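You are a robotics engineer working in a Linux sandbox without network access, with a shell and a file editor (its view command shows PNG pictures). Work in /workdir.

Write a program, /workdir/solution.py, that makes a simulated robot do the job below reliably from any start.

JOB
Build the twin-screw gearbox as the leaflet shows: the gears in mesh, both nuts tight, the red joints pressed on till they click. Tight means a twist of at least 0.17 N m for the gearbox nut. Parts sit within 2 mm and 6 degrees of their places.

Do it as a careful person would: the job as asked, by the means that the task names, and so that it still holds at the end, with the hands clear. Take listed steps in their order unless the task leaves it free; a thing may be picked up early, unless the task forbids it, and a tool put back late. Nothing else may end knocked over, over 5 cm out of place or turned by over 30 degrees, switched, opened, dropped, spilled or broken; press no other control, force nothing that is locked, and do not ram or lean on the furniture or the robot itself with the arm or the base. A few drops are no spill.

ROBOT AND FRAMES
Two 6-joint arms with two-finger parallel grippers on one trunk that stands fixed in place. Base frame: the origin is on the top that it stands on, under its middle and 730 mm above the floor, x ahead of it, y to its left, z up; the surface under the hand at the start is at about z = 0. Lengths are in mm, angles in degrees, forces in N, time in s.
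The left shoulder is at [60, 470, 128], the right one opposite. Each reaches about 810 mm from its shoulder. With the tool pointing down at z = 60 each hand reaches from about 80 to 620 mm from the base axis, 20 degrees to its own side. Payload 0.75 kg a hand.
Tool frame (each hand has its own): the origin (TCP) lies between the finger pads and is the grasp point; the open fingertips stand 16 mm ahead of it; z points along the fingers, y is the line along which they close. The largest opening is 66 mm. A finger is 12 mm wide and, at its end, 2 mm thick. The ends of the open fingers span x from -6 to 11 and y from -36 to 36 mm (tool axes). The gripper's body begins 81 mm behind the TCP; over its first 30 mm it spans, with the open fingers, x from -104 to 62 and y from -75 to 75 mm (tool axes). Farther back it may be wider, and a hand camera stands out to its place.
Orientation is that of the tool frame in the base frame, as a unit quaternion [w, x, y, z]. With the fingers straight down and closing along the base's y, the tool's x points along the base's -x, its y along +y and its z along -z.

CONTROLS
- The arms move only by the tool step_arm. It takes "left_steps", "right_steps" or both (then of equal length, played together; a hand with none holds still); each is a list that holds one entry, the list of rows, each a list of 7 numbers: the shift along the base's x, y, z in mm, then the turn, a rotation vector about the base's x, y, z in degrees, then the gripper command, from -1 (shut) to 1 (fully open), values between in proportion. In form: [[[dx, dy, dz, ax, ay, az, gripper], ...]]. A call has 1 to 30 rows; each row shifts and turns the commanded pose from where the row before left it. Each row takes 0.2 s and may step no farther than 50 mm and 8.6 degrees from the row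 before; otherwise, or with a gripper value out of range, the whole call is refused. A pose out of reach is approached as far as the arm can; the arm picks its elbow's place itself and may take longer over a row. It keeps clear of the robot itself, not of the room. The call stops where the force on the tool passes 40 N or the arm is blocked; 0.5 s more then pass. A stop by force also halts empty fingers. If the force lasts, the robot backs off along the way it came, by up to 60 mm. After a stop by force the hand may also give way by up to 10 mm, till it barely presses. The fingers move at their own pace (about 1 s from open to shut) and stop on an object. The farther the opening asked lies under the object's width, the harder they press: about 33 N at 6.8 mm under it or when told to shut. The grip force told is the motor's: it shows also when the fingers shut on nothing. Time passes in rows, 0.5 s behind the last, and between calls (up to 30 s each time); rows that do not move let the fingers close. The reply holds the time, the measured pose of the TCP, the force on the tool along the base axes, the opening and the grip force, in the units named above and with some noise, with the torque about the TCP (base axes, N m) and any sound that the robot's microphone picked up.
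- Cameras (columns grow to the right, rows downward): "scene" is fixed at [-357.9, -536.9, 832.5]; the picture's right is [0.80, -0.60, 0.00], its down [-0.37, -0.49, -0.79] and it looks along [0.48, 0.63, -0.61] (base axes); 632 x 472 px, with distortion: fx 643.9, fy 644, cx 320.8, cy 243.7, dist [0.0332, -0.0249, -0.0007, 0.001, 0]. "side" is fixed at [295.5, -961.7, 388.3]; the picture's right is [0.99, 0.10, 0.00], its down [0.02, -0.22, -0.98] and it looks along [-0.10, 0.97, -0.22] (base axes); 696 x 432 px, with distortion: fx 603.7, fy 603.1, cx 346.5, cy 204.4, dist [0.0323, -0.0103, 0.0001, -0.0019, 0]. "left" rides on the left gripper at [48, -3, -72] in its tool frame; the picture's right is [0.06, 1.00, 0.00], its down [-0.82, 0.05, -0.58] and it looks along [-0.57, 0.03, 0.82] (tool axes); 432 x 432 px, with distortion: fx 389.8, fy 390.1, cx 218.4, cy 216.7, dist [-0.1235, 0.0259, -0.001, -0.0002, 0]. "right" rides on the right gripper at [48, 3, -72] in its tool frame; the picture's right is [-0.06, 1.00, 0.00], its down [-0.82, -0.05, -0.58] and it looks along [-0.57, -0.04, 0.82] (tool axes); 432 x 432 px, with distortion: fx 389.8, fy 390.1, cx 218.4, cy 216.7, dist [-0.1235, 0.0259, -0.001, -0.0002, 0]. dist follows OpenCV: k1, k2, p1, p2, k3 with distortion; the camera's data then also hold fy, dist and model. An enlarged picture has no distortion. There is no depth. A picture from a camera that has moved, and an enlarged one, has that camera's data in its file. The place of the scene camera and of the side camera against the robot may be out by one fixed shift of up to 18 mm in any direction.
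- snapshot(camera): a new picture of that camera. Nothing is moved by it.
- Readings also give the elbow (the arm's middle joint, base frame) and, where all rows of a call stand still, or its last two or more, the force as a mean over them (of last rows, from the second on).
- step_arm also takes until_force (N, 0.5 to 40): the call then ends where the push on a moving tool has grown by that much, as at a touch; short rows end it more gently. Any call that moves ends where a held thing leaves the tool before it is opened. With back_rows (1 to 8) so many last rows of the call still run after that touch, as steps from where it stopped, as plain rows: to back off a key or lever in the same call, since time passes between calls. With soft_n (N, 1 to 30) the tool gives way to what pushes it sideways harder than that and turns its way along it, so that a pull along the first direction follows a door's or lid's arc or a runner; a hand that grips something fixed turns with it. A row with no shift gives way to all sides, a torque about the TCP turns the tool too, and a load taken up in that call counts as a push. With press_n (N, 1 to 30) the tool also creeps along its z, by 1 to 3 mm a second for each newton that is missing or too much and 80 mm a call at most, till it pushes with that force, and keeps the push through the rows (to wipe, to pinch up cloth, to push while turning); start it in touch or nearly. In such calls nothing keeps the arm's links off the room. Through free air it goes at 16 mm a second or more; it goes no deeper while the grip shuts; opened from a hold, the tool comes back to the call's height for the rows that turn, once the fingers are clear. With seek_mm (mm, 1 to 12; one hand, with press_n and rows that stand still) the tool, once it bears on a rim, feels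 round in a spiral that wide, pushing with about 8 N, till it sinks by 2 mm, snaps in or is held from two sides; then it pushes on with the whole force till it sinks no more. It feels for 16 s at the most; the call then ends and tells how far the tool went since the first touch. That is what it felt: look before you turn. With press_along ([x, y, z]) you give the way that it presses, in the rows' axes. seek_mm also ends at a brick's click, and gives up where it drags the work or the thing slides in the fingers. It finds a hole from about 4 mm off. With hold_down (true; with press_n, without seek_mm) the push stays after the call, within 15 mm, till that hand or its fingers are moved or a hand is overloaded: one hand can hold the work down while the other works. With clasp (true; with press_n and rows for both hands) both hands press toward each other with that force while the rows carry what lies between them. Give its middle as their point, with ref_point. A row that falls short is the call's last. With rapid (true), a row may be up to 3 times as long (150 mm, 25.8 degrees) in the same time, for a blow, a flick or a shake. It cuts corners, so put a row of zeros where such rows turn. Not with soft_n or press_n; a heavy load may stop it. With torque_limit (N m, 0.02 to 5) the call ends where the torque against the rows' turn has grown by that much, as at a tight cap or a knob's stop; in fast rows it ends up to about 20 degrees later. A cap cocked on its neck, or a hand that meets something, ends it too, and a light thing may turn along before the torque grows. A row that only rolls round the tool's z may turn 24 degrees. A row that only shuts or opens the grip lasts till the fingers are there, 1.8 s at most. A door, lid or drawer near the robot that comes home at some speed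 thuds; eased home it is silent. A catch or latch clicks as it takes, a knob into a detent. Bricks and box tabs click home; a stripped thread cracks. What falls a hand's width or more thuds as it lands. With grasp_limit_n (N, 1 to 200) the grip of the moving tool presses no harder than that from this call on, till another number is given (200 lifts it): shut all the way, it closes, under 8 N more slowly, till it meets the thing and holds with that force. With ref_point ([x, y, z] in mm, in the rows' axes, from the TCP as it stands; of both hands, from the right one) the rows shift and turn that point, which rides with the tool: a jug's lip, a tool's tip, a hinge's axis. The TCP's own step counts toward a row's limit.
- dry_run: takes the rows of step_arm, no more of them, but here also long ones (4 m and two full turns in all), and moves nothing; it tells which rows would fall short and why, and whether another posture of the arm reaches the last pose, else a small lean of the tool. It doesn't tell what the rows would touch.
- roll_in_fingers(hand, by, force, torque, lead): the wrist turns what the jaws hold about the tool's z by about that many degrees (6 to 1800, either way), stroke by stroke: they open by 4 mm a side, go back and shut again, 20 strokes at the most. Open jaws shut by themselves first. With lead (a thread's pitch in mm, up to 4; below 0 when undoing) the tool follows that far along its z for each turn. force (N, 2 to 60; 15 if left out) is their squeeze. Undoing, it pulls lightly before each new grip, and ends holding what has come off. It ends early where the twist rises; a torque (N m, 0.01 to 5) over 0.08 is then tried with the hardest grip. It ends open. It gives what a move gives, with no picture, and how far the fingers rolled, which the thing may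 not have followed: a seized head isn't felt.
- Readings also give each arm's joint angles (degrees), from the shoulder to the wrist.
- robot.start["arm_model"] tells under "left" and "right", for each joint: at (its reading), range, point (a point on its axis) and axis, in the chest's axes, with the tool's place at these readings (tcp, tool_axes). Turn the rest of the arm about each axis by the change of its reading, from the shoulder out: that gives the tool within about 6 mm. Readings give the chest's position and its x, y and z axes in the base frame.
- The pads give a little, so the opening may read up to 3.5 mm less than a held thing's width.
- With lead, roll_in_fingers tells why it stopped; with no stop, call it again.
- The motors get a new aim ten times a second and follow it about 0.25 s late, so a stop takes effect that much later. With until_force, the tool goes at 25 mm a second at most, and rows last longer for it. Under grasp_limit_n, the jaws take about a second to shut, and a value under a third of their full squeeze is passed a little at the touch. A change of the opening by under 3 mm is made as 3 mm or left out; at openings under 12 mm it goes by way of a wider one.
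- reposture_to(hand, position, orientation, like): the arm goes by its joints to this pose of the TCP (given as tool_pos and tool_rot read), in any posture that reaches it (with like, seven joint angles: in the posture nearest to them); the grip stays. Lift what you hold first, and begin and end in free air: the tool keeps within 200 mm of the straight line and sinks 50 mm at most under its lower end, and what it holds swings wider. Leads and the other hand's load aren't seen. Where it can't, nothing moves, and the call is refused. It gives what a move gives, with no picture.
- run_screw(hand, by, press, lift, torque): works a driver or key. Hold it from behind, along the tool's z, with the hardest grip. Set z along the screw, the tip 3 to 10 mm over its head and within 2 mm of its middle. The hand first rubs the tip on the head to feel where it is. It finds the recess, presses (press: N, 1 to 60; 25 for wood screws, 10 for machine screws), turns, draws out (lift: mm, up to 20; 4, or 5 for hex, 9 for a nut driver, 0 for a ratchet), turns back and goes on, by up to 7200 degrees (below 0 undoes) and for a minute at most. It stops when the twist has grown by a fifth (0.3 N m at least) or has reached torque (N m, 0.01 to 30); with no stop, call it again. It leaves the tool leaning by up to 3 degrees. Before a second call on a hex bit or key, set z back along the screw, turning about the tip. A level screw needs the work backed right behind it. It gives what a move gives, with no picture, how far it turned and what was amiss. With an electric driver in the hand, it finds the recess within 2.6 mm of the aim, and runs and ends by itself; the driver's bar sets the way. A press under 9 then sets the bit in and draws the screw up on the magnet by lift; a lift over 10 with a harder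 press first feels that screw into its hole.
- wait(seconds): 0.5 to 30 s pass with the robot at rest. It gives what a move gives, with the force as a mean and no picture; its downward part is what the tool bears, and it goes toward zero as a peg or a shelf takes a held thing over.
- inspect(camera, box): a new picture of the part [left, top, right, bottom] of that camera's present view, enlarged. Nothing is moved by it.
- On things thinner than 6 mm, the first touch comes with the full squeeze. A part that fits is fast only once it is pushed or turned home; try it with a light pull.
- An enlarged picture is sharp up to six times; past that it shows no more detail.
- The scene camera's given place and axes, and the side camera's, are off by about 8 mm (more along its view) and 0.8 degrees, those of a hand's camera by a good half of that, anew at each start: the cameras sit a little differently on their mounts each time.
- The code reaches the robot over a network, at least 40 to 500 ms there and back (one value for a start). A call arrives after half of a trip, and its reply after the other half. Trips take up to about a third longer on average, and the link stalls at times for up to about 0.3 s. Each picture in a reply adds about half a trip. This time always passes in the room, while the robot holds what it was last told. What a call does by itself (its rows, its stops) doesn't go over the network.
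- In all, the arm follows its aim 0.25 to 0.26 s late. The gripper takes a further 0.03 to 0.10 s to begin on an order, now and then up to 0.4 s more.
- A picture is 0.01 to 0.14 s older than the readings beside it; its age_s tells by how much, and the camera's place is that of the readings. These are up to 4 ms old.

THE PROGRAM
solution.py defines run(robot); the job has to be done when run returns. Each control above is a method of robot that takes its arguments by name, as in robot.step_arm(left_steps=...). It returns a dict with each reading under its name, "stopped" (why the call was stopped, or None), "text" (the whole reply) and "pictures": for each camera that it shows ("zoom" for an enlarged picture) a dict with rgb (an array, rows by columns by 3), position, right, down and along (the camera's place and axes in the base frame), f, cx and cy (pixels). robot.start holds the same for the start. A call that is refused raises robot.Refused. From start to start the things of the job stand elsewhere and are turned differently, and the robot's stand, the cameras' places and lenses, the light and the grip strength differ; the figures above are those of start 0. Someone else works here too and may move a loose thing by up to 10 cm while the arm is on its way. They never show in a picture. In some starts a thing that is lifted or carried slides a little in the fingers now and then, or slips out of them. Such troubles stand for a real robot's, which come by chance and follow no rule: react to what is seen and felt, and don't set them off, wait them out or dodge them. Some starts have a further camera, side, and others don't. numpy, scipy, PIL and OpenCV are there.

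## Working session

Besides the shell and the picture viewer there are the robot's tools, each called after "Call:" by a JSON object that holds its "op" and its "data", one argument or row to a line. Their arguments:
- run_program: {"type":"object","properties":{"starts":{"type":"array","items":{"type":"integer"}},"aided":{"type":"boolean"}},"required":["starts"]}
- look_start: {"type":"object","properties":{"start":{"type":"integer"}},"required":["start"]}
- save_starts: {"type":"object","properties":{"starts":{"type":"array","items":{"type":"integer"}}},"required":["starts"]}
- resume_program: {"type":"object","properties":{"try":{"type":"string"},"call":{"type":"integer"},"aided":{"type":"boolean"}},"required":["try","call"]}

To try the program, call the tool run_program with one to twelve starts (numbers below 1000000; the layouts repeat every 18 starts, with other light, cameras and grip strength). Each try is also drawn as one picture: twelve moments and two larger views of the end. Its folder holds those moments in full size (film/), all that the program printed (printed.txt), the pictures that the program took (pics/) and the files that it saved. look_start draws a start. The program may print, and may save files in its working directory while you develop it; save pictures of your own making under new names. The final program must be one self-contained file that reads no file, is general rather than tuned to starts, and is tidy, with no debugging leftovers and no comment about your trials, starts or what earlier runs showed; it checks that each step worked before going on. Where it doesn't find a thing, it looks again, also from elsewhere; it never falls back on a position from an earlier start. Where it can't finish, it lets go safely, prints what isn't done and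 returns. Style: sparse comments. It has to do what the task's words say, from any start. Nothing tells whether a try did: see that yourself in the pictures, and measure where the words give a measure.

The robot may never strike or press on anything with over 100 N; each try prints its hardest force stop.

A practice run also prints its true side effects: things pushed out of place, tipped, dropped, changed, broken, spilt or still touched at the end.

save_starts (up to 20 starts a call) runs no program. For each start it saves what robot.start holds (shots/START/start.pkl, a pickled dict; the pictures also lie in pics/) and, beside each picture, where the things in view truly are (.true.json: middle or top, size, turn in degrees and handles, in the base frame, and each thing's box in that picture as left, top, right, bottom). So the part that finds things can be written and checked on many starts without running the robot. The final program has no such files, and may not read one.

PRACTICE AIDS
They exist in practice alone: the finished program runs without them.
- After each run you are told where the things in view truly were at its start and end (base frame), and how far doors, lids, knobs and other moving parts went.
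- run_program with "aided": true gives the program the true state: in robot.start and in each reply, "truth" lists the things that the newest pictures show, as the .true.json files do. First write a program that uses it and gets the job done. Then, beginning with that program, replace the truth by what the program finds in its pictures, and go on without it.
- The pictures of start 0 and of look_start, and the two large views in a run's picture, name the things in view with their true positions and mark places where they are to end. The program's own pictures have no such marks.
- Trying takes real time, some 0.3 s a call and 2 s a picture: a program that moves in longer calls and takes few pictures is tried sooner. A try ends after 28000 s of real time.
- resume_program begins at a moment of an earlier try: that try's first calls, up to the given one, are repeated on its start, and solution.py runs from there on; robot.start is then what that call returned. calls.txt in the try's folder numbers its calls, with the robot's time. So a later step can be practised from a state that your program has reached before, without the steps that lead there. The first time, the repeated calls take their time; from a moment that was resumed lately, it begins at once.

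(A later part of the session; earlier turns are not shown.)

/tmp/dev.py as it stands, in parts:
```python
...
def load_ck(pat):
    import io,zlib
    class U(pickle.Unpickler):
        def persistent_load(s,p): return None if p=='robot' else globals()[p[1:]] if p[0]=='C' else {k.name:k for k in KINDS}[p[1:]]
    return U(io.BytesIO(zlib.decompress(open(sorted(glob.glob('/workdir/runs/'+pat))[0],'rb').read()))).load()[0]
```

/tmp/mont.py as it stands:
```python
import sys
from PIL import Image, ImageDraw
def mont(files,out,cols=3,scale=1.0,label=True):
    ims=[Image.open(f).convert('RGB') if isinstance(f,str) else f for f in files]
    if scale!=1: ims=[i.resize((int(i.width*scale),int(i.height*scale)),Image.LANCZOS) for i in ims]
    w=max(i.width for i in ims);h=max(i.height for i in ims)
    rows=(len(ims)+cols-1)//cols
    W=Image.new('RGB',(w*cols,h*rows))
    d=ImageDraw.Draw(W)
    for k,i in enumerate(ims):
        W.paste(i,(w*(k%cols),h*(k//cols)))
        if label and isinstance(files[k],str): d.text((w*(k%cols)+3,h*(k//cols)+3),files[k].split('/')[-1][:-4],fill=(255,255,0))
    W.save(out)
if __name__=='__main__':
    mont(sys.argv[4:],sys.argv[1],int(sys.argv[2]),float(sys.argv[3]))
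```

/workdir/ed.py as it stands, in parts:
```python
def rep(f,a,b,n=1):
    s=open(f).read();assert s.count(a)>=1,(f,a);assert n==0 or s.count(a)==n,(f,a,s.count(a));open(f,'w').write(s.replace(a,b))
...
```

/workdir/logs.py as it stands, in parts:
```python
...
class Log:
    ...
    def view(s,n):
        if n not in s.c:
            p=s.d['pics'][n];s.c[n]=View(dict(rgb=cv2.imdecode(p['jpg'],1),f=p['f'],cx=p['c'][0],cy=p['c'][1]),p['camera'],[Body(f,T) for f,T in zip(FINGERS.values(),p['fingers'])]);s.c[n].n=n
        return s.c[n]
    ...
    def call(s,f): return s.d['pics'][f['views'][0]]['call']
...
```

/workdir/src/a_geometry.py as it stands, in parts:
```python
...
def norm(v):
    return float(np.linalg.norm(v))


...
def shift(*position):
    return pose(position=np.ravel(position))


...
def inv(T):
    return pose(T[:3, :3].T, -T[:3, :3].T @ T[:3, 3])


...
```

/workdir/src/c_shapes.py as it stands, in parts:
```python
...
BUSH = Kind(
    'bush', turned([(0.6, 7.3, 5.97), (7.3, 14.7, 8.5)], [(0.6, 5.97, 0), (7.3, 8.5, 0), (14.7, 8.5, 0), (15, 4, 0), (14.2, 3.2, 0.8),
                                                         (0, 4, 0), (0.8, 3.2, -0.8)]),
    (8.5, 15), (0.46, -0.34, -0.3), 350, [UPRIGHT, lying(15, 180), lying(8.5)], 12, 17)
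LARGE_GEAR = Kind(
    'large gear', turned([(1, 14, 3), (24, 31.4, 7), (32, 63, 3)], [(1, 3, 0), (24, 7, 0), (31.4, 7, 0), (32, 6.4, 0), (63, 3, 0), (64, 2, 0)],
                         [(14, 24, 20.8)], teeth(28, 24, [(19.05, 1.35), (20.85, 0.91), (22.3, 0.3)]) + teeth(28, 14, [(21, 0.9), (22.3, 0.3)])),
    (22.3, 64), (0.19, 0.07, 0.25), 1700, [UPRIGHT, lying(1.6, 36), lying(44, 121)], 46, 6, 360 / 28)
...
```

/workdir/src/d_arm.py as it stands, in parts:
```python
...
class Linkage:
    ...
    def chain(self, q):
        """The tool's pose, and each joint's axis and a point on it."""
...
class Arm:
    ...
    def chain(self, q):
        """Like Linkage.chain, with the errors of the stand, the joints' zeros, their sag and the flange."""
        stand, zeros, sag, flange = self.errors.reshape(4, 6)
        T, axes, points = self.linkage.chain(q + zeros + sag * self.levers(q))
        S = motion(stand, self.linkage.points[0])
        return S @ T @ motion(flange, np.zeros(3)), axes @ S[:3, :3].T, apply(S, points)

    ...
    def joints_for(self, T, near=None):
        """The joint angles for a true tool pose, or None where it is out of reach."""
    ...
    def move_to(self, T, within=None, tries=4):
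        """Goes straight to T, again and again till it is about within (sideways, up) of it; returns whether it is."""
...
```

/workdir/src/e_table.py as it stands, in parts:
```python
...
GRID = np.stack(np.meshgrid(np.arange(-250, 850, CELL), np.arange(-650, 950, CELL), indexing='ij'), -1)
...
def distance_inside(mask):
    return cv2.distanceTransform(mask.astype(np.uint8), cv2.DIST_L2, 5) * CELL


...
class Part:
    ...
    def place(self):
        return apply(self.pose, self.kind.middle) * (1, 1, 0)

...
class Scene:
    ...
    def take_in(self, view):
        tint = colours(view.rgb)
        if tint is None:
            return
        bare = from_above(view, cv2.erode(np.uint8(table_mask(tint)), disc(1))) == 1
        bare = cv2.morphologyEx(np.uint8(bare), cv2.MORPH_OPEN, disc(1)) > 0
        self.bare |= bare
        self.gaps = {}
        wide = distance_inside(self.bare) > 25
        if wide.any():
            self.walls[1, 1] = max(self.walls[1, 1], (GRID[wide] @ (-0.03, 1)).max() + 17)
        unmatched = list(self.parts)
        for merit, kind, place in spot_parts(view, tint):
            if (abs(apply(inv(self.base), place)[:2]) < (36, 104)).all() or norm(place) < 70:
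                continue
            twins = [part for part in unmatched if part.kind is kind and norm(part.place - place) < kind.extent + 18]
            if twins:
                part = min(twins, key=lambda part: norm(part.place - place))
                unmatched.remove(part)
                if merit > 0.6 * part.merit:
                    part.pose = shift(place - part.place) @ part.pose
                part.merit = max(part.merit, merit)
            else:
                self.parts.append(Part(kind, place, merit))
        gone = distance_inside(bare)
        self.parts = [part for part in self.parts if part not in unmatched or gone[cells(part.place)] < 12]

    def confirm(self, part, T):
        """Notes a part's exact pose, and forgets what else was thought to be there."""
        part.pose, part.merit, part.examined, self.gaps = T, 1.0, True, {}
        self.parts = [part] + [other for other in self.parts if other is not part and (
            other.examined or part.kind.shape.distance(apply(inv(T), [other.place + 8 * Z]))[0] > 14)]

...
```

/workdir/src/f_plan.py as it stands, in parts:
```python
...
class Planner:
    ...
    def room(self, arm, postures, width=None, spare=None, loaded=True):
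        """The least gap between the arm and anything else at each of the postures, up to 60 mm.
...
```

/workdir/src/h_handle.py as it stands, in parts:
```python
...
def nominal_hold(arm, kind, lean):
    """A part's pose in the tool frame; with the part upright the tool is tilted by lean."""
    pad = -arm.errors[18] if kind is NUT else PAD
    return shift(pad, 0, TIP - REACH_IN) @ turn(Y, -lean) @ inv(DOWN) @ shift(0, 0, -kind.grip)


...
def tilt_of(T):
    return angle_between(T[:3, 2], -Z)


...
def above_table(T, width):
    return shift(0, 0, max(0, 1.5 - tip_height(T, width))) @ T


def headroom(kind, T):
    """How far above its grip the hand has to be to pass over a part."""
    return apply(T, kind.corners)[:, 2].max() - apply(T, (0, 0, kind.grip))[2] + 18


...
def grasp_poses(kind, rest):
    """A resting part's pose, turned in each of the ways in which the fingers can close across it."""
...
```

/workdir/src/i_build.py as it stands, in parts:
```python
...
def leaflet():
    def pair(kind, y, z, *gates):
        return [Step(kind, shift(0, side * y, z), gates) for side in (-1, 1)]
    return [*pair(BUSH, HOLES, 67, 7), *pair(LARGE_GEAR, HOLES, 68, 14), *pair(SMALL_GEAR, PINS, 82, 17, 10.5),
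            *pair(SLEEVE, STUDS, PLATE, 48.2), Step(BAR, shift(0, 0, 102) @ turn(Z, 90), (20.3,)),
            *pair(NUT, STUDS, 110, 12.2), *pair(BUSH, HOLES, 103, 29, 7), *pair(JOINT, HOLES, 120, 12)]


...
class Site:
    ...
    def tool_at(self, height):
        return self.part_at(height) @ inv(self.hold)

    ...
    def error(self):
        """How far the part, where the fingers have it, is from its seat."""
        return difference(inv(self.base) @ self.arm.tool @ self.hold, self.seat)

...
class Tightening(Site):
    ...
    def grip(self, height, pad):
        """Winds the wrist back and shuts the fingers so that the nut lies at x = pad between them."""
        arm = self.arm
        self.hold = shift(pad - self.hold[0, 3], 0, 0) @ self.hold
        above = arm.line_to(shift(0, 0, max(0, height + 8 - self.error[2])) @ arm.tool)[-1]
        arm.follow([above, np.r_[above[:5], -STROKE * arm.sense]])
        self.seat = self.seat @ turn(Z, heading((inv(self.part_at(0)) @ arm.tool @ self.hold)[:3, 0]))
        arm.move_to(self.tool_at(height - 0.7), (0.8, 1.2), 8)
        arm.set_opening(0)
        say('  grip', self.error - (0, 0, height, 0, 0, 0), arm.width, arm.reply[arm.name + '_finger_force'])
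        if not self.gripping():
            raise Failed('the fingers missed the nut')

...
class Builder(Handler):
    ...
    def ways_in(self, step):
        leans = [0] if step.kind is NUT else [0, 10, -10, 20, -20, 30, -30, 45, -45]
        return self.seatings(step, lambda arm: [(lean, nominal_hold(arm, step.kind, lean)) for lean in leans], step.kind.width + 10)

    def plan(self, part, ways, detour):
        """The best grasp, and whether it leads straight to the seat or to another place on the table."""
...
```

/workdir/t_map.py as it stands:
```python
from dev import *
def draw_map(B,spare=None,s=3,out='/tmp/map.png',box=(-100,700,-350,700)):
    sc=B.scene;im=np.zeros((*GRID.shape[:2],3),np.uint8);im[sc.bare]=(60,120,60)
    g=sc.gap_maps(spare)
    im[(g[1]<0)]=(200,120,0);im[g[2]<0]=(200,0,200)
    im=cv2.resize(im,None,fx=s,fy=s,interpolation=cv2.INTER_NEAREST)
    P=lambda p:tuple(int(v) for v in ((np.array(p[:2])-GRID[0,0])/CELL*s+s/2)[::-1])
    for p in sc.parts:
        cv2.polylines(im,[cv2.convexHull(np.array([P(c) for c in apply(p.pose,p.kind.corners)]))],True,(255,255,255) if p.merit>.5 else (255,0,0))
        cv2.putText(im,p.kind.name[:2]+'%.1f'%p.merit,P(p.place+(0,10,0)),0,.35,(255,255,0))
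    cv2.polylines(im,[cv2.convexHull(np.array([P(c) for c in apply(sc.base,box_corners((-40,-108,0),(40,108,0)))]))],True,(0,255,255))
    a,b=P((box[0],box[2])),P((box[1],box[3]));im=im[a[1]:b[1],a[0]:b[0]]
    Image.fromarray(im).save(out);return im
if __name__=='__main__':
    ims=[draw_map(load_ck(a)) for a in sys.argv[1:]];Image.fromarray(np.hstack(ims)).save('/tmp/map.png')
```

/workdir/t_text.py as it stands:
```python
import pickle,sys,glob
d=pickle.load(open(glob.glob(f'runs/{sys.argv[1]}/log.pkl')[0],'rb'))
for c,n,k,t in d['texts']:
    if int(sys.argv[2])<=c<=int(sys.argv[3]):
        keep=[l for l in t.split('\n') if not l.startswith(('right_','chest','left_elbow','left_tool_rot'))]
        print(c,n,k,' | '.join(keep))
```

View /workdir/runs/028_start22/film.png

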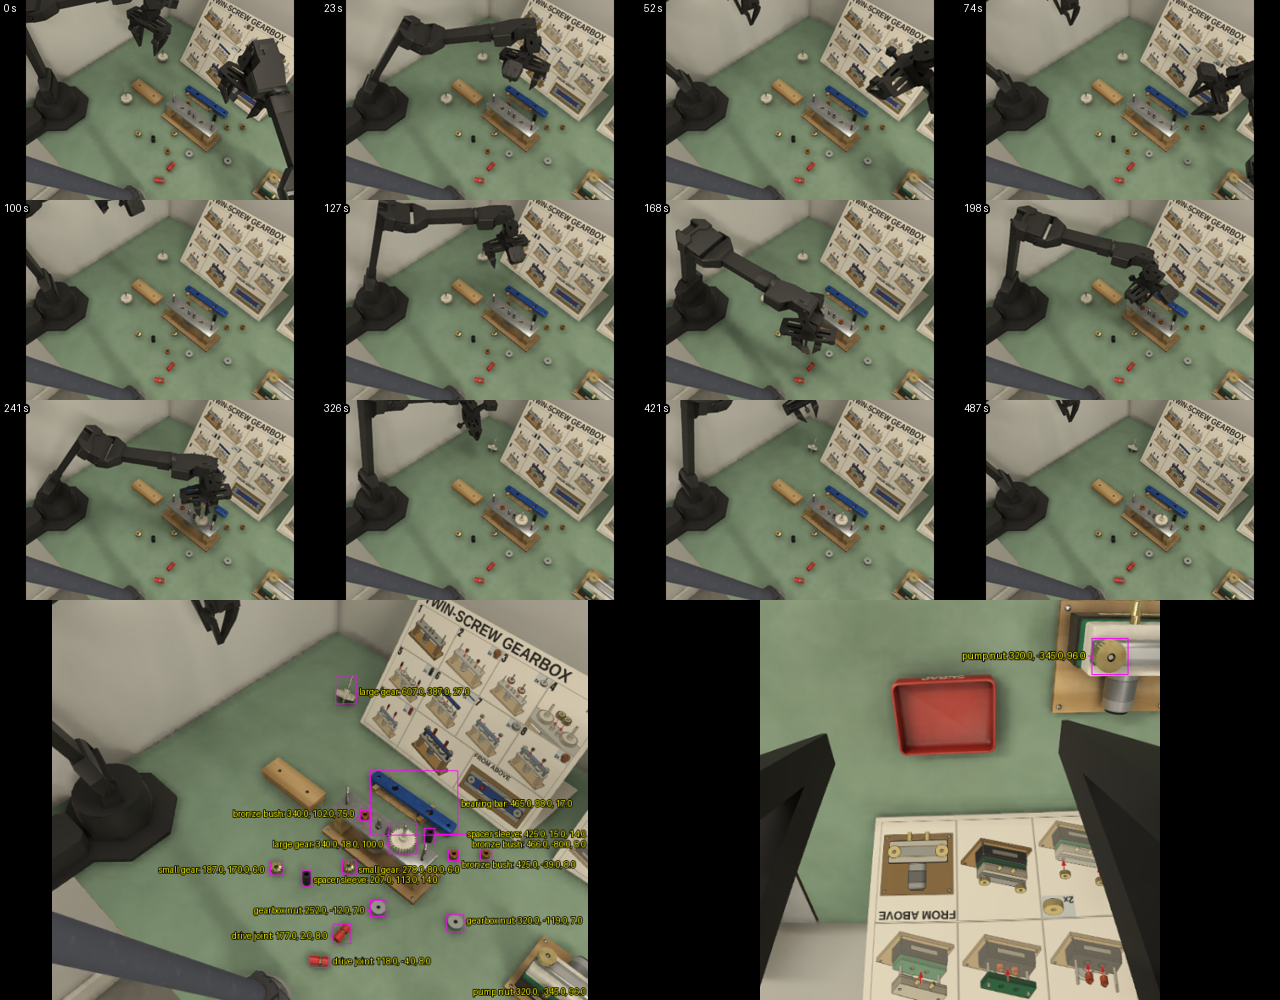

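```bash
cd /workdir && cat logs.py dev.py t_map.py | head -90; python3 t_text.py 028_start22 122 135 | cut -c1-260 | head -60; ls runs/028_start22
```

```text
from dev import *
SH={'base':BASE,**{k.name+'-':k.toothless for k in KINDS},**{k.name:k.shape for k in KINDS}}
class Log:
    def __init__(s,run):
        s.d=pickle.load(open(glob.glob(f'/workdir/runs/{run}/log.pkl')[0],'rb'));s.fits=s.d['fits'];s.moves=s.d['moves'];s.c={}
    def view(s,n):
        if n not in s.c:
            p=s.d['pics'][n];s.c[n]=View(dict(rgb=cv2.imdecode(p['jpg'],1),f=p['f'],cx=p['c'][0],cy=p['c'][1]),p['camera'],[Body(f,T) for f,T in zip(FINGERS.values(),p['fingers'])]);s.c[n].n=n
        return s.c[n]
    def bodies(s,bs): return [Body(SH[n],T) for n,T in bs if n in SH]
    def call(s,f): return s.d['pics'][f['views'][0]]['call']
    def draw(s,f,scale=1,k=0,im=None,col=(255,0,255)):
        return overlay(s.view(f['views'][k]),s.bodies(f['bodies']),s.bodies(f['others']),scale,'' if im else '%d %s %s %.2f n%d'%(s.d['pics'][f['views'][k]]['call'],f['who'][:22],f['bodies'][0][0],f['score'],f['count']),col,im)
    def best(s,test=lambda f:True):
        b={}
        for f in s.fits:
            key=(tuple(f['views']),f['bodies'][0][0])
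            if test(f) and (key not in b or f['score']>b[key]['score']): b[key]=f
        return list(b.values())
    def calls(s,lo,hi,scale=1):
        ims={}
        for f in s.best():
            for k,n in enumerate(f['views']):
                if lo<=s.d['pics'][n]['call']<=hi:
                    ims[n]=s.draw(f,scale,k,ims.get(n),(0,255,255) if n in ims else (255,0,255))
        return [ims[n] for n in sorted(ims)]
def sheet(ims,cols=4,out='/tmp/m.png',scale=1):
    ims=[np.array(i) for i in ims];h=max(i.shape[0] for i in ims);w=max(i.shape[1] for i in ims)
    ims=[np.pad(i,((0,h-i.shape[0]),(0,w-i.shape[1]),(0,0))) for i in ims]
    cols=min(cols,len(ims))
    while len(ims)%cols: ims.append(ims[0]*0)
    M=Image.fromarray(np.vstack([np.hstack(ims[i:i+cols]) for i in range(0,len(ims),cols)]))
    (M if scale==1 else M.resize((int(M.width*scale),int(M.height*scale)),Image.LANCZOS)).save(out)
if __name__=='__main__':
    a=sys.argv;sheet(Log(a[1]).calls(int(a[2]),int(a[3])),int(a[4]) if len(a)>4 else 4,scale=float(a[5]) if len(a)>5 else 1)
import glob,pickle,os,sys,json,__main__
for _f in sorted(glob.glob('/workdir/src/*.py')): exec(compile(open(_f).read(),_f,'exec'))
from PIL import Image
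from mont import mont
np.set_printoptions(precision=2,suppress=True,linewidth=200)
def cam_pose(p):
    l,_,r=np.linalg.svd(np.c_[p['right'],p['down'],p['along']]);return pose(l@r,p['position'])
def tool_pose(r,h):
    w,x,y,z=r[h+'_tool_rot'];return pose(Rotation.from_quat([x,y,z,w]).as_matrix(),r[h+'_tool_pos'])
def undist(p,k=.92):
    if 'dist' not in p: return p
    K=np.array([[p['f'],0,p['cx']],[0,p['fy'],p['cy']],[0,0,1]]);N=np.array([[p['f']*k,0,p['cx']],[0,p['f']*k,p['cy']],[0,0,1]])
    m=cv2.initUndistortRectifyMap(K,p['dist'],None,N,p['rgb'].shape[1::-1],cv2.CV_32FC1)
    q={a:b for a,b in p.items() if a!='dist'};q['f']=p['f']*k;q['rgb']=cv2.remap(p['rgb'],*m,cv2.INTER_CUBIC,borderMode=cv2.BORDER_REPLICATE);return q
def overlay(v,bodies,others=(),s=1,text='',col=(255,0,255),im=None):
    im=cv2.resize(v.rgb,None,fx=s,fy=s,interpolation=cv2.INTER_CUBIC) if im is None else np.array(im)
    if bodies:
        P,_=v.outline(bodies,others)
        for u in ((v.project(P)+.5)*s-.5).round().astype(int): im[u[1],u[0]]=col
    if text: cv2.putText(im,text,(3,12),cv2.FONT_HERSHEY_SIMPLEX,.4,(255,255,0),1)
    return Image.fromarray(im)
def refine(make,p0,sd,cases,iters=6,sig=(3,2,1.4,1,1,.7)):
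    Shape.frozen={}
    """cases: dicts views, T, modes, arg, others. make(p,arg)->list of Body in frame T. Joint LS of shape params and poses."""
    keys=list(sd);p=dict(p0);k=len(keys)
    for c in cases: c.setdefault('a',np.zeros(c['modes'].shape[1]))
    for s in sig:
        A=np.diag([1/sd[q]**2 for q in keys]);b=np.array([(p0[q]-p[q])/sd[q]**2 for q in keys]);keep=[];sc=[]
        for c in cases:
            T=moved(c['T'],c['modes']@c['a']);m=c['modes'].shape[1];H=np.zeros((k+m,k+m));g=np.zeros(k+m)
            B=lambda p:[Body(sh,T@t) for sh,t in make(p,c.get('arg'))]
            for v in c['views']:
                P,Tn=v.outline(B(p),c.get('others',()))
                if len(P)<5: continue
                u,n,rate=v.linearise(P,Tn,T[:3,3]);off,w=v.match(u,n,s);sc.append(w.mean())
                cols=[]
                for q in keys:
                    e=sd[q]*.01;al=np.vstack([np.c_[apply(t,x[0]),x[1]@t[:3,:3].T] for sh,t in B({**p,q:p[q]+e}) for x in [sh.edges(apply(inv(t),v.camera[:3,3]),v.f/4)]])
                    d,i=cKDTree(np.c_[al[:,:3],al[:,3:]*3]).query(np.c_[P,Tn*3]);x=((v.project(al[i,:3])-u)*n).sum(1);cols.append(x/e*(abs(x)<1.5))
                J=np.c_[np.array(cols).T,np.einsum('ni,nij->nj',n,rate)@c['modes']]
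                H+=(J.T*w)@J/(4*s*s);g+=(J.T*w)@off/(4*s*s)
            Hm=np.linalg.inv(H[k:,k:]+np.eye(m));gm=g[k:]-c['a']
            A+=H[:k,:k]-H[:k,k:]@Hm@H[k:,:k];b+=g[:k]-H[:k,k:]@Hm@gm;keep.append((Hm,gm,H[k:,:k]))
        d=np.linalg.solve(A,b)
        for q,x in zip(keys,d): p[q]+=x
        for c,(Hm,gm,C) in zip(cases,keep): c['a']=c['a']+Hm@(gm-C@d)
    for c in cases: c['fit']=moved(c['T'],c['modes']@c['a'])
    print({q:'%.3f+-%.3f'%(p[q],e) for q,e in zip(keys,np.sqrt(np.diag(np.linalg.inv(A))))},'score %.2f'%np.mean(sc))
    return p
for _n in ("View","Body","Shape"): globals()[_n].__module__="dev"
def say(*a): print(*[round(float(x),2) if isinstance(x,(float,np.floating)) else x for x in a])
def checkpoint(*a): pass
def load_ck(pat):
    import io,zlib
    class U(pickle.Unpickler):
122 step_arm {} clock: 242.9 | left_tool_pos: [340.0, 16.1, 160.8] | left_contact_force: [-5.7, 9.5, -3.7] | left_mean force: [-5.38, 8.62, -3.94] | left_ft_torque: [-0.08, -0.15, -0.02] | left_gripper_width: 17.6 | left_finger_force: 0.1 | left_joint angles: 
123 inspect {'camera': 'left', 'box': [106, 0, 315, 208]} 1.97 times; it has an f, cx and cy of its own
124 step_arm {} clock: 247.6 | left_tool_pos: [502.2, 314.3, 123.4] | left_contact_force: [10.7, -4.0, -0.1] | left_mean force: [10.81, -3.94, 0.47] | left_ft_torque: [0.12, 0.15, 0.04] | left_gripper_width: 17.6 | left_finger_force: 0.1 | left_joint angles: [
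125 inspect {'camera': 'left', 'box': [0, 0, 432, 432]} 0.92 times; it has an f, cx and cy of its own
126 inspect {'camera': 'left', 'box': [84, 56, 340, 313]} 1.63 times; it has an f, cx and cy of its own
127 step_arm {} clock: 272.3 | left_tool_pos: [472.7, 372.3, 123.2] | left_contact_force: [6.7, -1.8, -1.9] | left_mean force: [7.7, -2.3, -0.42] | left_ft_torque: [0.04, -0.04, -0.03] | left_gripper_width: 17.6 | left_finger_force: 0.0 | left_joint angles: [1
128 inspect {'camera': 'left', 'box': [0, 0, 432, 432]} 0.92 times; it has an f, cx and cy of its own
129 inspect {'camera': 'left', 'box': [87, 59, 343, 315]} 1.63 times; it has an f, cx and cy of its own
130 step_arm {} clock: 295.3 | left_tool_pos: [451.2, 342.5, 316.6] | left_contact_force: [-0.5, 0.2, -4.7] | left_mean force: [-1.22, 0.83, -4.3] | left_ft_torque: [-0.12, -0.09, -0.08] | left_gripper_width: 17.6 | left_finger_force: 0.0 | left_joint angles: 
131 inspect {'camera': 'left', 'box': [0, 0, 432, 432]} 0.92 times; it has an f, cx and cy of its own
132 step_arm {} clock: 300.2 | left_tool_pos: [530.3, 413.0, 108.7] | left_contact_force: [0.6, -1.3, 3.2] | left_mean force: [1.32, -0.24, 2.57] | left_ft_torque: [0.09, 0.13, -0.04] | left_gripper_width: 17.6 | left_finger_force: 0.0 | left_joint angles: [5.
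133 inspect {'camera': 'left', 'box': [0, 0, 432, 432]} 0.92 times; it has an f, cx and cy of its own
134 inspect {'camera': 'left', 'box': [89, 67, 329, 307]} 1.75 times; it has an f, cx and cy of its own
135 step_arm {} clock: 326.3 | left_tool_pos: [528.9, 413.5, 105.2] | left_contact_force: [1.3, 0.7, -2.2] | left_mean force: [1.26, -0.06, -2.02] | left_ft_torque: [0.08, -0.14, 0.02] | left_gripper_width: 17.6 | left_finger_force: 0.0 | left_joint angles: [5
calls.txt
ck_00.0_50.pkl
ck_01.0_75.pkl
ck_02.0_98.pkl
ck_03.0_123.pkl
film
film.png
log.pkl
pics
printed.txt
say.txt
solution.py
```

```bash
cd /workdir && python3 logs.py 028_start22 122 141 5 0.7
```

```text
(no output)
```

View /tmp/m.png

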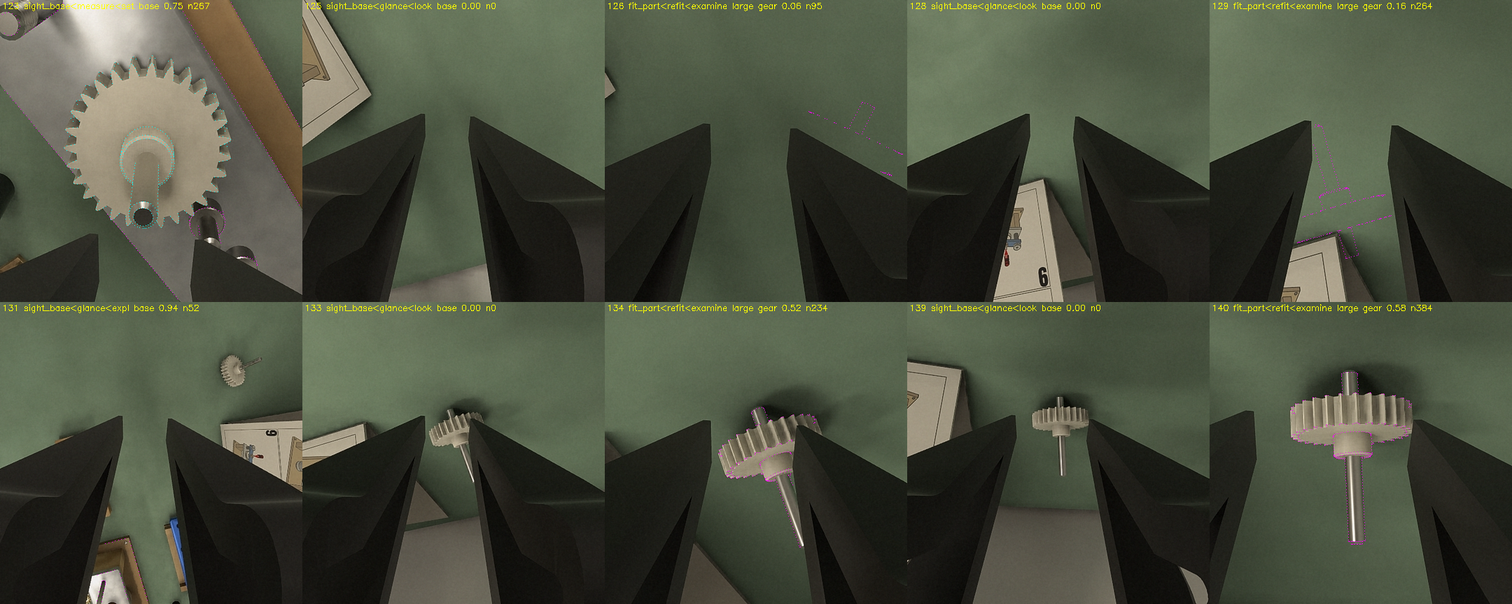

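```bash
cd /workdir && cat t_map.py | head -30; cat > /tmp/t_22.py <<'E'
import sys,time; sys.path.insert(0,'/workdir')
from logs import *
run='028_start22';L=Log(run);B=load_ck(run+'/ck_03*')
for f in L.fits:
    if f['who'].startswith('sight_base<glance') and 123<L.call(f)<=140: B.scene.take_in(L.view(f['views'][0]))
f=max([f for f in L.fits if L.call(f)==140],key=lambda f:f['score']);T=f['bodies'][0][1]
part=min([p for p in B.scene.parts if p.kind is LARGE_GEAR],key=lambda p:norm(p.place-T[:3,3]))
B.scene.confirm(part,T);print(T,part.place,B.scene.walls, 'bare x max',GRID[B.scene.bare][:,0].max())
a=B.left
for lean in range(-90,91,15):
    hold=nominal_hold(a,LARGE_GEAR,lean)
    out=[]
    for P in grasp_poses(LARGE_GEAR,T):
        t=above_table(P@inv(hold),21)
        if tilt_of(t)<52:
            q=a.joints_for(t);ab=q is not None and a.joints_for(shift(0,0,headroom(LARGE_GEAR,P))@t,q)
            out.append((round(tilt_of(t)),None if q is None else (q.round(0).tolist(),ab is not None,round(B.room(a,[q],width=21,spare=part)[0]))))
    print(lean,[o for o in out if o[1]][:3],len(out))
pickle.dump(T,open('/tmp/T22.pkl','wb'))
m=np.uint8(B.scene.bare)*255;cv2.imwrite('/tmp/m.png',cv2.resize(m[::-1,::-1],None,fx=3,fy=3,interpolation=0))
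E
python3 /tmp/t_22.py
```

```text
from dev import *
def draw_map(B,spare=None,s=3,out='/tmp/map.png',box=(-100,700,-350,700)):
    sc=B.scene;im=np.zeros((*GRID.shape[:2],3),np.uint8);im[sc.bare]=(60,120,60)
    g=sc.gap_maps(spare)
    im[(g[1]<0)]=(200,120,0);im[g[2]<0]=(200,0,200)
    im=cv2.resize(im,None,fx=s,fy=s,interpolation=cv2.INTER_NEAREST)
    P=lambda p:tuple(int(v) for v in ((np.array(p[:2])-GRID[0,0])/CELL*s+s/2)[::-1])
    for p in sc.parts:
        cv2.polylines(im,[cv2.convexHull(np.array([P(c) for c in apply(p.pose,p.kind.corners)]))],True,(255,255,255) if p.merit>.5 else (255,0,0))
        cv2.putText(im,p.kind.name[:2]+'%.1f'%p.merit,P(p.place+(0,10,0)),0,.35,(255,255,0))
    cv2.polylines(im,[cv2.convexHull(np.array([P(c) for c in apply(sc.base,box_corners((-40,-108,0),(40,108,0)))]))],True,(0,255,255))
    a,b=P((box[0],box[2])),P((box[1],box[3]));im=im[a[1]:b[1],a[0]:b[0]]
    Image.fromarray(im).save(out);return im
if __name__=='__main__':
    ims=[draw_map(load_ck(a)) for a in sys.argv[1:]];Image.fromarray(np.hstack(ims)).save('/tmp/map.png')
[[  0.82  -0.04   0.58 582.6 ]
 [ -0.01   1.     0.09 374.11]
 [ -0.58  -0.08   0.81   2.59]
 [  0.     0.     0.     1.  ]] [601.03 376.91   0.  ] [[-190.  -600. ]
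 [ 640.   557.2]] bare x max 775.0
-90 [] 0
-75 [(39, ([15.0, 26.0, 98.0, -42.0, 23.0, 55.0], True, 21)), (41, ([9.0, 24.0, 101.0, 6.0, 12.0, 0.0], True, 22)), (41, ([21.0, 30.0, 91.0, -53.0, 40.0, 71.0], True, 14))] 5
-60 [(24, ([13.0, 31.0, 83.0, -16.0, 43.0, 29.0], True, -22)), (26, ([8.0, 29.0, 87.0, 5.0, 37.0, 1.0], True, -22)), (26, ([18.0, 35.0, 77.0, -29.0, 54.0, 48.0], True, -27))] 5
-45 [(9, ([11.0, 40.0, 64.0, -7.0, 66.0, 20.0], True, -64)), (13, ([7.0, 38.0, 68.0, 5.0, 62.0, 2.0], True, -64)), (13, ([14.0, 44.0, 58.0, -16.0, 74.0, 36.0], True, -66))] 5
-30 [(6, ([9.0, 55.0, 35.0, -2.0, 94.0, 17.0], True, -101)), (9, ([7.0, 53.0, 39.0, 5.0, 91.0, 3.0], True, -101)), (16, ([4.0, 54.0, 39.0, 12.0, 91.0, -11.0], True, -101))] 5
-15 [] 10
0 [] 10
15 [] 10
30 [(6, ([9.0, 52.0, 41.0, -2.0, 91.0, -162.0], True, -42)), (9, ([12.0, 57.0, 32.0, -8.0, 98.0, -149.0], True, -43)), (16, ([4.0, 51.0, 44.0, 12.0, 89.0, 168.0], False, -42))] 5
45 [(9, ([11.0, 38.0, 68.0, -7.0, 64.0, -159.0], True, -18)), (13, ([15.0, 42.0, 61.0, -17.0, 72.0, -143.0], True, -20)), (20, ([3.0, 38.0, 71.0, 17.0, 62.0, 162.0], True, -19))] 5
60 [(24, ([13.0, 30.0, 86.0, -17.0, 41.0, -150.0], True, 9)), (26, ([18.0, 34.0, 79.0, -30.0, 53.0, -131.0], True, 5)), (32, ([2.0, 29.0, 89.0, 28.0, 39.0, 151.0], True, 7))] 5
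75 [(39, ([16.0, 26.0, 100.0, -45.0, 22.0, -122.0], True, 36)), (41, ([21.0, 30.0, 92.0, -54.0, 39.0, -107.0], True, 31)), (45, ([2.0, 26.0, 103.0, 61.0, 21.0, 119.0], True, 34))] 5
90 [] 0
```

View /tmp/m.png

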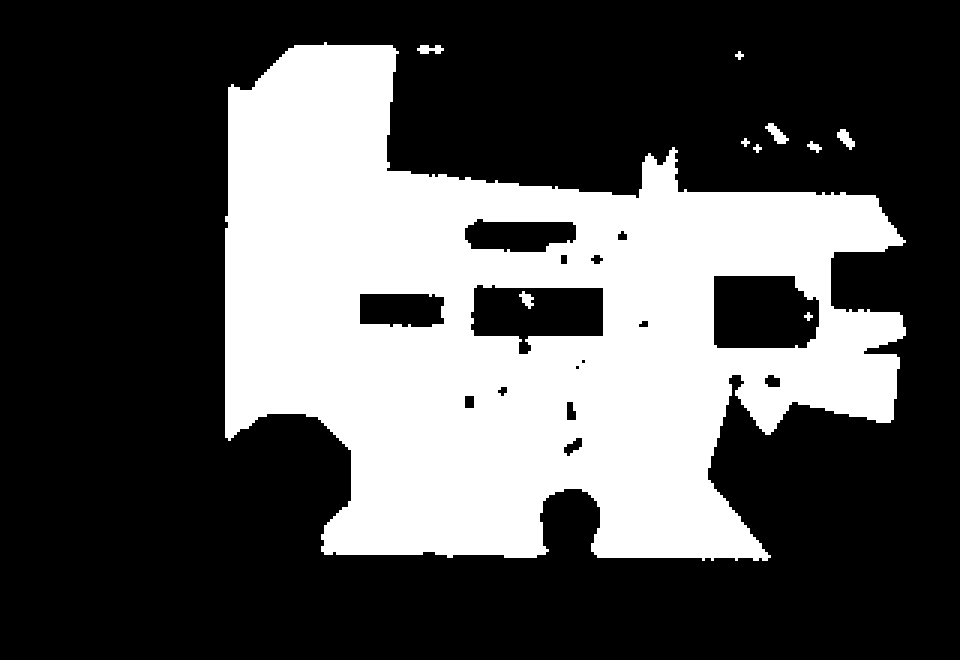

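```bash
cd /workdir && cat > /tmp/e1.py <<'E'
import sys; sys.path.insert(0,'/workdir')
from ed import *
rep('src/e_table.py',"            self.walls[1, 1] = max(self.walls[1, 1], (GRID[wide] @ (-0.03, 1)).max() + 17)",
"            self.walls[1] = np.maximum(self.walls[1], (GRID[wide] @ [[1, -0.03], [0, 1]]).max(0) + (-10, 17))")
E
cat ed.py; python3 /tmp/e1.py; grep -n "walls" -r src; cat >> /tmp/t_22.py <<'E'
step=leaflet()[3];B.mishaps=[];ways=B.ways_in(step);B.plan(part,ways,6)
E
python3 /tmp/t_22.py | tail -16 | cut -c1-200; python3 - <<'E'
import sys; sys.path.insert(0,'/workdir')
from logs import *
for d in sorted(glob.glob('/workdir/runs/028_*')):
    B=load_ck(d.split('/')[-1]+'/ck_03*');w=distance_inside(B.scene.bare)>25;P=GRID[w];print(d[-8:],P[P[:,0].argmax()],B.scene.walls[1])
E
python3 t_text.py 028_start33 524 538 | sed 's/left_joint angles.*//' | cut -c1-260
```

```text
def rep(f,a,b,n=1):
    s=open(f).read();assert s.count(a)>=1,(f,a);assert n==0 or s.count(a)==n,(f,a,s.count(a));open(f,'w').write(s.replace(a,b))
def between(f,a,b,new):
    s=open(f).read();i=s.index(a);j=s.index(b,i) if b else len(s);open(f,'w').write(s[:i]+new+s[j:])
src/e_table.py:134:        self.walls = np.array([[-190, -600], [640, 555.0]])    # corners of the space known to be free of walls
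src/e_table.py:150:            self.walls[1] = np.maximum(self.walls[1], (GRID[wide] @ [[1, -0.03], [0, 1]]).max(0) + (-10, 17))
src/e_table.py:200:        gap = np.minimum(points[:, :2] - self.walls[0], self.walls[1] - points[:, :2]).min(1)
src/f_plan.py:51:                            4 * (self.scene.walls[1, 1] + 6 - behind_elbow)))
 [  0.     0.     0.     1.  ]] [601.03 376.91   0.  ] [[-190.  -600. ]
 [ 740.   557.2]] bare x max 775.0
-90 [] 0
-75 [(39, ([15.0, 26.0, 98.0, -42.0, 23.0, 55.0], True, 60)), (41, ([9.0, 24.0, 101.0, 6.0, 12.0, 0.0], True, 60)), (41, ([21.0, 30.0, 91.0, -53.0, 40.0, 71.0], True, 42))] 5
-60 [(24, ([13.0, 31.0, 83.0, -16.0, 43.0, 29.0], True, 60)), (26, ([8.0, 29.0, 87.0, 5.0, 37.0, 1.0], True, 60)), (26, ([18.0, 35.0, 77.0, -29.0, 54.0, 48.0], True, 51))] 5
-45 [(9, ([11.0, 40.0, 64.0, -7.0, 66.0, 20.0], True, 36)), (13, ([7.0, 38.0, 68.0, 5.0, 62.0, 2.0], True, 36)), (13, ([14.0, 44.0, 58.0, -16.0, 74.0, 36.0], True, 34))] 5
-30 [(6, ([9.0, 55.0, 35.0, -2.0, 94.0, 17.0], True, -1)), (9, ([7.0, 53.0, 39.0, 5.0, 91.0, 3.0], True, -1)), (16, ([4.0, 54.0, 39.0, 12.0, 91.0, -11.0], True, -1))] 5
-15 [] 10
0 [] 10
15 [] 10
30 [(6, ([9.0, 52.0, 41.0, -2.0, 91.0, -162.0], True, 58)), (9, ([12.0, 57.0, 32.0, -8.0, 98.0, -149.0], True, 57)), (16, ([4.0, 51.0, 44.0, 12.0, 89.0, 168.0], False, 58))] 5
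45 [(9, ([11.0, 38.0, 68.0, -7.0, 64.0, -159.0], True, 60)), (13, ([15.0, 42.0, 61.0, -17.0, 72.0, -143.0], True, 53)), (20, ([3.0, 38.0, 71.0, 17.0, 62.0, 162.0], True, 59))] 5
60 [(24, ([13.0, 30.0, 86.0, -17.0, 41.0, -150.0], True, 60)), (26, ([18.0, 34.0, 79.0, -30.0, 53.0, -131.0], True, 48)), (32, ([2.0, 29.0, 89.0, 28.0, 39.0, 151.0], True, 56))] 5
75 [(39, ([16.0, 26.0, 100.0, -45.0, 22.0, -122.0], True, 60)), (41, ([21.0, 30.0, 92.0, -54.0, 39.0, -107.0], True, 51)), (45, ([2.0, 26.0, 103.0, 61.0, 21.0, 119.0], True, 52))] 5
90 [] 0
large gear [601.03 376.91   0.  ] [0.58 0.09 0.81] left direct 8.58 0.78 lean 45.0 [10.88 37.98 60.8  -6.74 71.22 19.91]
_start18 [725. 520.] [640.   607.65]
_start19 [615. 580.] [640.   617.95]
_start20 [660. -50.] [640.  614.3]
_start21 [655. 425.] [640.   565.85]
_start22 [745. 440.] [640.  557.2]
_start23 [755. 485.] [640.   568.75]
_start24 [695. 510.] [640.  561.9]
_start25 [750. 485.] [640.  561.3]
_start27 [745. 505.] [640.   562.05]
_start30 [755. 490.] [640.  568.9]
_start33 [755. 400.] [640.   567.05]
_start35 [ 770. -145.] [640.  565.1]
524 step_arm {'torque_limit': 0.15} clock: 1172.2 | left_tool_pos: [337.3, 142.3, 130.9] | left_contact_force: [0.5, 0.4, 0.4] | left_ft_torque: [-0.01, 0.08, -0.13] | left_gripper_width: 23.4 | left_finger_force: 32.3 | 
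525 step_arm {} clock: 1173.8 | left_tool_pos: [337.3, 142.3, 130.9] | left_contact_force: [-0.5, -0.3, -1.2] | left_mean force: [-0.17, 0.29, -0.03] | left_ft_torque: [-0.05, 0.05, -0.05] | left_gripper_width: 23.4 | left_finger_force: 32.7 | 
526 step_arm {} clock: 1174.9 | left_tool_pos: [337.3, 142.3, 130.9] | left_contact_force: [-0.6, 0.5, -0.5] | left_mean force: [-0.28, 0.24, -0.63] | left_ft_torque: [-0.08, -0.01, -0.01] | left_gripper_width: 36.3 | left_finger_force: 0.1 | 
527 step_arm {} clock: 1177.4 | left_tool_pos: [337.3, 142.3, 138.9] | left_contact_force: [-0.4, 0.9, -3.0] | left_mean force: [-0.64, 0.61, -4.04] | left_ft_torque: [-0.13, -0.21, -0.01] | left_gripper_width: 36.3 | left_finger_force: 0.1 | 
528 step_arm {} clock: 1179.1 | left_tool_pos: [335.1, 145.4, 129.6] | left_contact_force: [5.6, -8.2, 0.1] | left_mean force: [6.67, -7.29, 0.37] | left_ft_torque: [0.18, 0.21, 0.0] | left_gripper_width: 36.3 | left_finger_force: 0.0 | 
529 step_arm {} clock: 1180.7 | left_tool_pos: [335.6, 146.7, 130.2] | left_contact_force: [3.3, -4.2, -2.6] | left_mean force: [2.94, -4.21, -2.05] | left_ft_torque: [-0.21, -0.15, 0.03] | left_gripper_width: 36.3 | left_finger_force: 0.0 | 
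530 step_arm {} clock: 1181.8 | left_tool_pos: [335.6, 147.2, 130.3] | left_contact_force: [5.6, -6.0, 0.8] | left_mean force: [3.23, -4.2, -0.69] | left_ft_torque: [0.1, 0.14, 0.01] | left_gripper_width: 23.0 | left_finger_force: 33.2 | 
531 step_arm {'torque_limit': 0.27} clock: 1189.6 | left_tool_pos: [341.3, 151.9, 130.5] | left_contact_force: [5.9, -5.7, 0.1] | left_mean force: [6.84, -5.17, -0.09] | left_ft_torque: [0.13, 0.13, 0.1] | left_gripper_width: 22.9 | left_finger_force: 33.2 | 
532 step_arm {} clock: 1191.1 | left_tool_pos: [341.4, 152.0, 130.4] | left_contact_force: [2.3, -4.0, -0.2] | left_mean force: [3.6, -4.28, 0.15] | left_ft_torque: [0.04, 0.19, 0.06] | left_gripper_width: 22.9 | left_finger_force: 32.9 | 
533 step_arm {} clock: 1192.2 | left_tool_pos: [341.7, 152.3, 130.5] | left_contact_force: [1.6, -1.7, -1.6] | left_mean force: [1.92, -2.32, -1.1] | left_ft_torque: [-0.08, -0.03, 0.01] | left_gripper_width: 35.8 | left_finger_force: 0.0 | 
534 step_arm {} clock: 1195.3 | left_tool_pos: [341.8, 151.7, 141.4] | left_contact_force: [2.8, -2.7, -2.1] | left_mean force: [1.28, -1.36, -2.96] | left_ft_torque: [0.06, 0.08, -0.05] | left_gripper_width: 35.8 | left_finger_force: 0.2 | 
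535 step_arm {} clock: 1197.0 | left_tool_pos: [341.7, 150.9, 140.0] | left_contact_force: [-3.0, 6.8, 16.7] | left_mean force: [-1.24, 5.8, 16.28] | left_ft_torque: [-0.15, 0.25, -0.14] | left_gripper_width: 35.8 | left_finger_force: 0.0 | 
536 step_arm {} clock: 1198.5 | left_tool_pos: [341.5, 150.1, 140.0] | left_contact_force: [-4.8, 14.4, 22.2] | left_mean force: [-3.61, 11.99, 23.9] | left_ft_torque: [-0.21, 0.26, -0.18] | left_gripper_width: 35.5 | left_finger_force: 0.1 | 
537 step_arm {} clock: 1200.1 | left_tool_pos: [341.7, 150.1, 140.4] | left_contact_force: [2.0, -2.5, 0.9] | left_mean force: [1.14, -0.62, 2.48] | left_ft_torque: [0.11, 0.22, -0.01] | left_gripper_width: 35.8 | left_finger_force: 0.3 | 
538 step_arm {} clock: 1201.6 | left_tool_pos: [341.4, 148.2, 140.2] | left_contact_force: [-2.4, 5.9, 5.5] | left_mean force: [-0.56, 3.71, 5.83] | left_ft_torque: [-0.18, -0.03, -0.04] | left_gripper_width: 35.7 | left_finger_force: 0.1 | 
```

```bash
cd /workdir && cat > /tmp/e1.py <<'E'
import sys; sys.path.insert(0,'/workdir')
from ed import *
rep('src/i_build.py',"""        arm.move_to(self.tool_at(height - 0.7), (0.8, 1.2), 8)
""","""        if norm(self.error[:2]) > 3:
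            arm.move_to(self.tool_at(height + 10), (2.5, 3))
        arm.move_to(self.tool_at(height - 0.7), (0.8, 1.2), 8)
""")
E
python3 /tmp/e1.py; ls runs/028_start25/ | grep ck_ | tr '\n' ' '; python3 t_map.py '028_start25/ck_00*' '028_start25/ck_12.0*'; python3 - <<'E'
import sys; sys.path.insert(0,'/workdir')
from logs import *
for k in ('00','08','09','10','11','12'):
    B=load_ck(f'028_start25/ck_{k}.0*');print(k,[(p.place[:2].round(0).tolist(),round(p.merit,2)) for p in B.scene.parts if p.kind is BUSH])
L=Log('028_start25')
for m in L.moves:
    if 609<m['call']<682: print(m['call'],m['arm'],m['who'],getattr(B,m['arm']).chain(m['q'])[0][:3,3].round(0))
E
```

```text
ck_00.0_48.pkl ck_01.0_77.pkl ck_02.0_103.pkl ck_03.0_127.pkl ck_04.0_151.pkl ck_05.0_177.pkl ck_06.0_202.pkl ck_07.0_229.pkl ck_08.0_254.pkl ck_09.0_283.pkl ck_09.5_327.pkl ck_10.0_434.pkl ck_10.5_459.pkl ck_10.5_554.pkl ck_11.0_584.pkl ck_12.0_609.pkl ck_13.0_719.pkl ck_13.5_761.pkl ck_14.0_772.pkl ck_14.5_823.pkl 00 [([248.0, 52.0], np.float64(0.93)), ([202.0, 28.0], np.float64(0.92)), ([450.0, -77.0], np.float64(0.96)), ([402.0, 236.0], np.float64(0.79))]
08 [([202.0, 28.0], np.float64(0.92)), ([450.0, -77.0], np.float64(0.96))]
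09 [([202.0, 28.0], np.float64(0.92))]
10 [([202.0, 28.0], np.float64(0.92))]
11 [([201.0, 27.0], np.float64(0.92))]
12 []
610 left follow<travel<go [162. 233. 316.]
612 left follow<travel<go [260. 132. 315.]
614 left follow<travel<go [465. 337. 314.]
616 left follow<travel<go [ 56.  30. 314.]
618 left follow<travel<go [193. 223. 285.]
620 left follow<travel<go [-46. 232. 314.]
622 left follow<travel<go [287.  57. 285.]
624 left follow<travel<go [ 53.  72. 282.]
626 left follow<travel<go [454. 248. 315.]
628 left follow<travel<go [352. 219. 284.]
630 left follow<travel<go [352. 305. 286.]
632 left follow<travel<park [302. 403. 320.]
633 right follow<travel<go [ 168. -355.  312.]
635 right follow<travel<go [ 470. -357.  312.]
637 right follow<travel<go [ 366. -152.  314.]
639 right follow<travel<go [ -43. -252.  314.]
641 right follow<travel<go [ -20. -192.  281.]
643 right follow<travel<go [ 331. -387.  289.]
645 right follow<travel<park [ 303. -473.  317.]
646 left follow<travel<go [-77. 231. 284.]
648 left follow<travel<go [456. 309. 284.]
650 left follow<travel<go [328. 372. 285.]
652 left follow<travel<go [196. 246. 284.]
654 left follow<travel<go [355. 148. 313.]
657 left follow<travel<go [397. 410. 285.]
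659 left follow<travel<go [361. 135. 283.]
661 left relax<recover<persist [361. 135. 286.]
663 left follow<travel<go [263. 233. 315.]
665 left follow<travel<go [ 57. 130. 313.]
667 left follow<travel<go [ 38. 179. 286.]
669 left follow<travel<go [363. 135. 315.]
671 left follow<travel<go [127.  69. 283.]
673 left follow<travel<go [453. 444. 311.]
675 left follow<travel<go [275. 146. 287.]
677 left follow<travel<park [303. 405. 320.]
678 right follow<travel<go [ 420. -117.  123.]
681 right follow<travel<go [448. -75.  50.]
```

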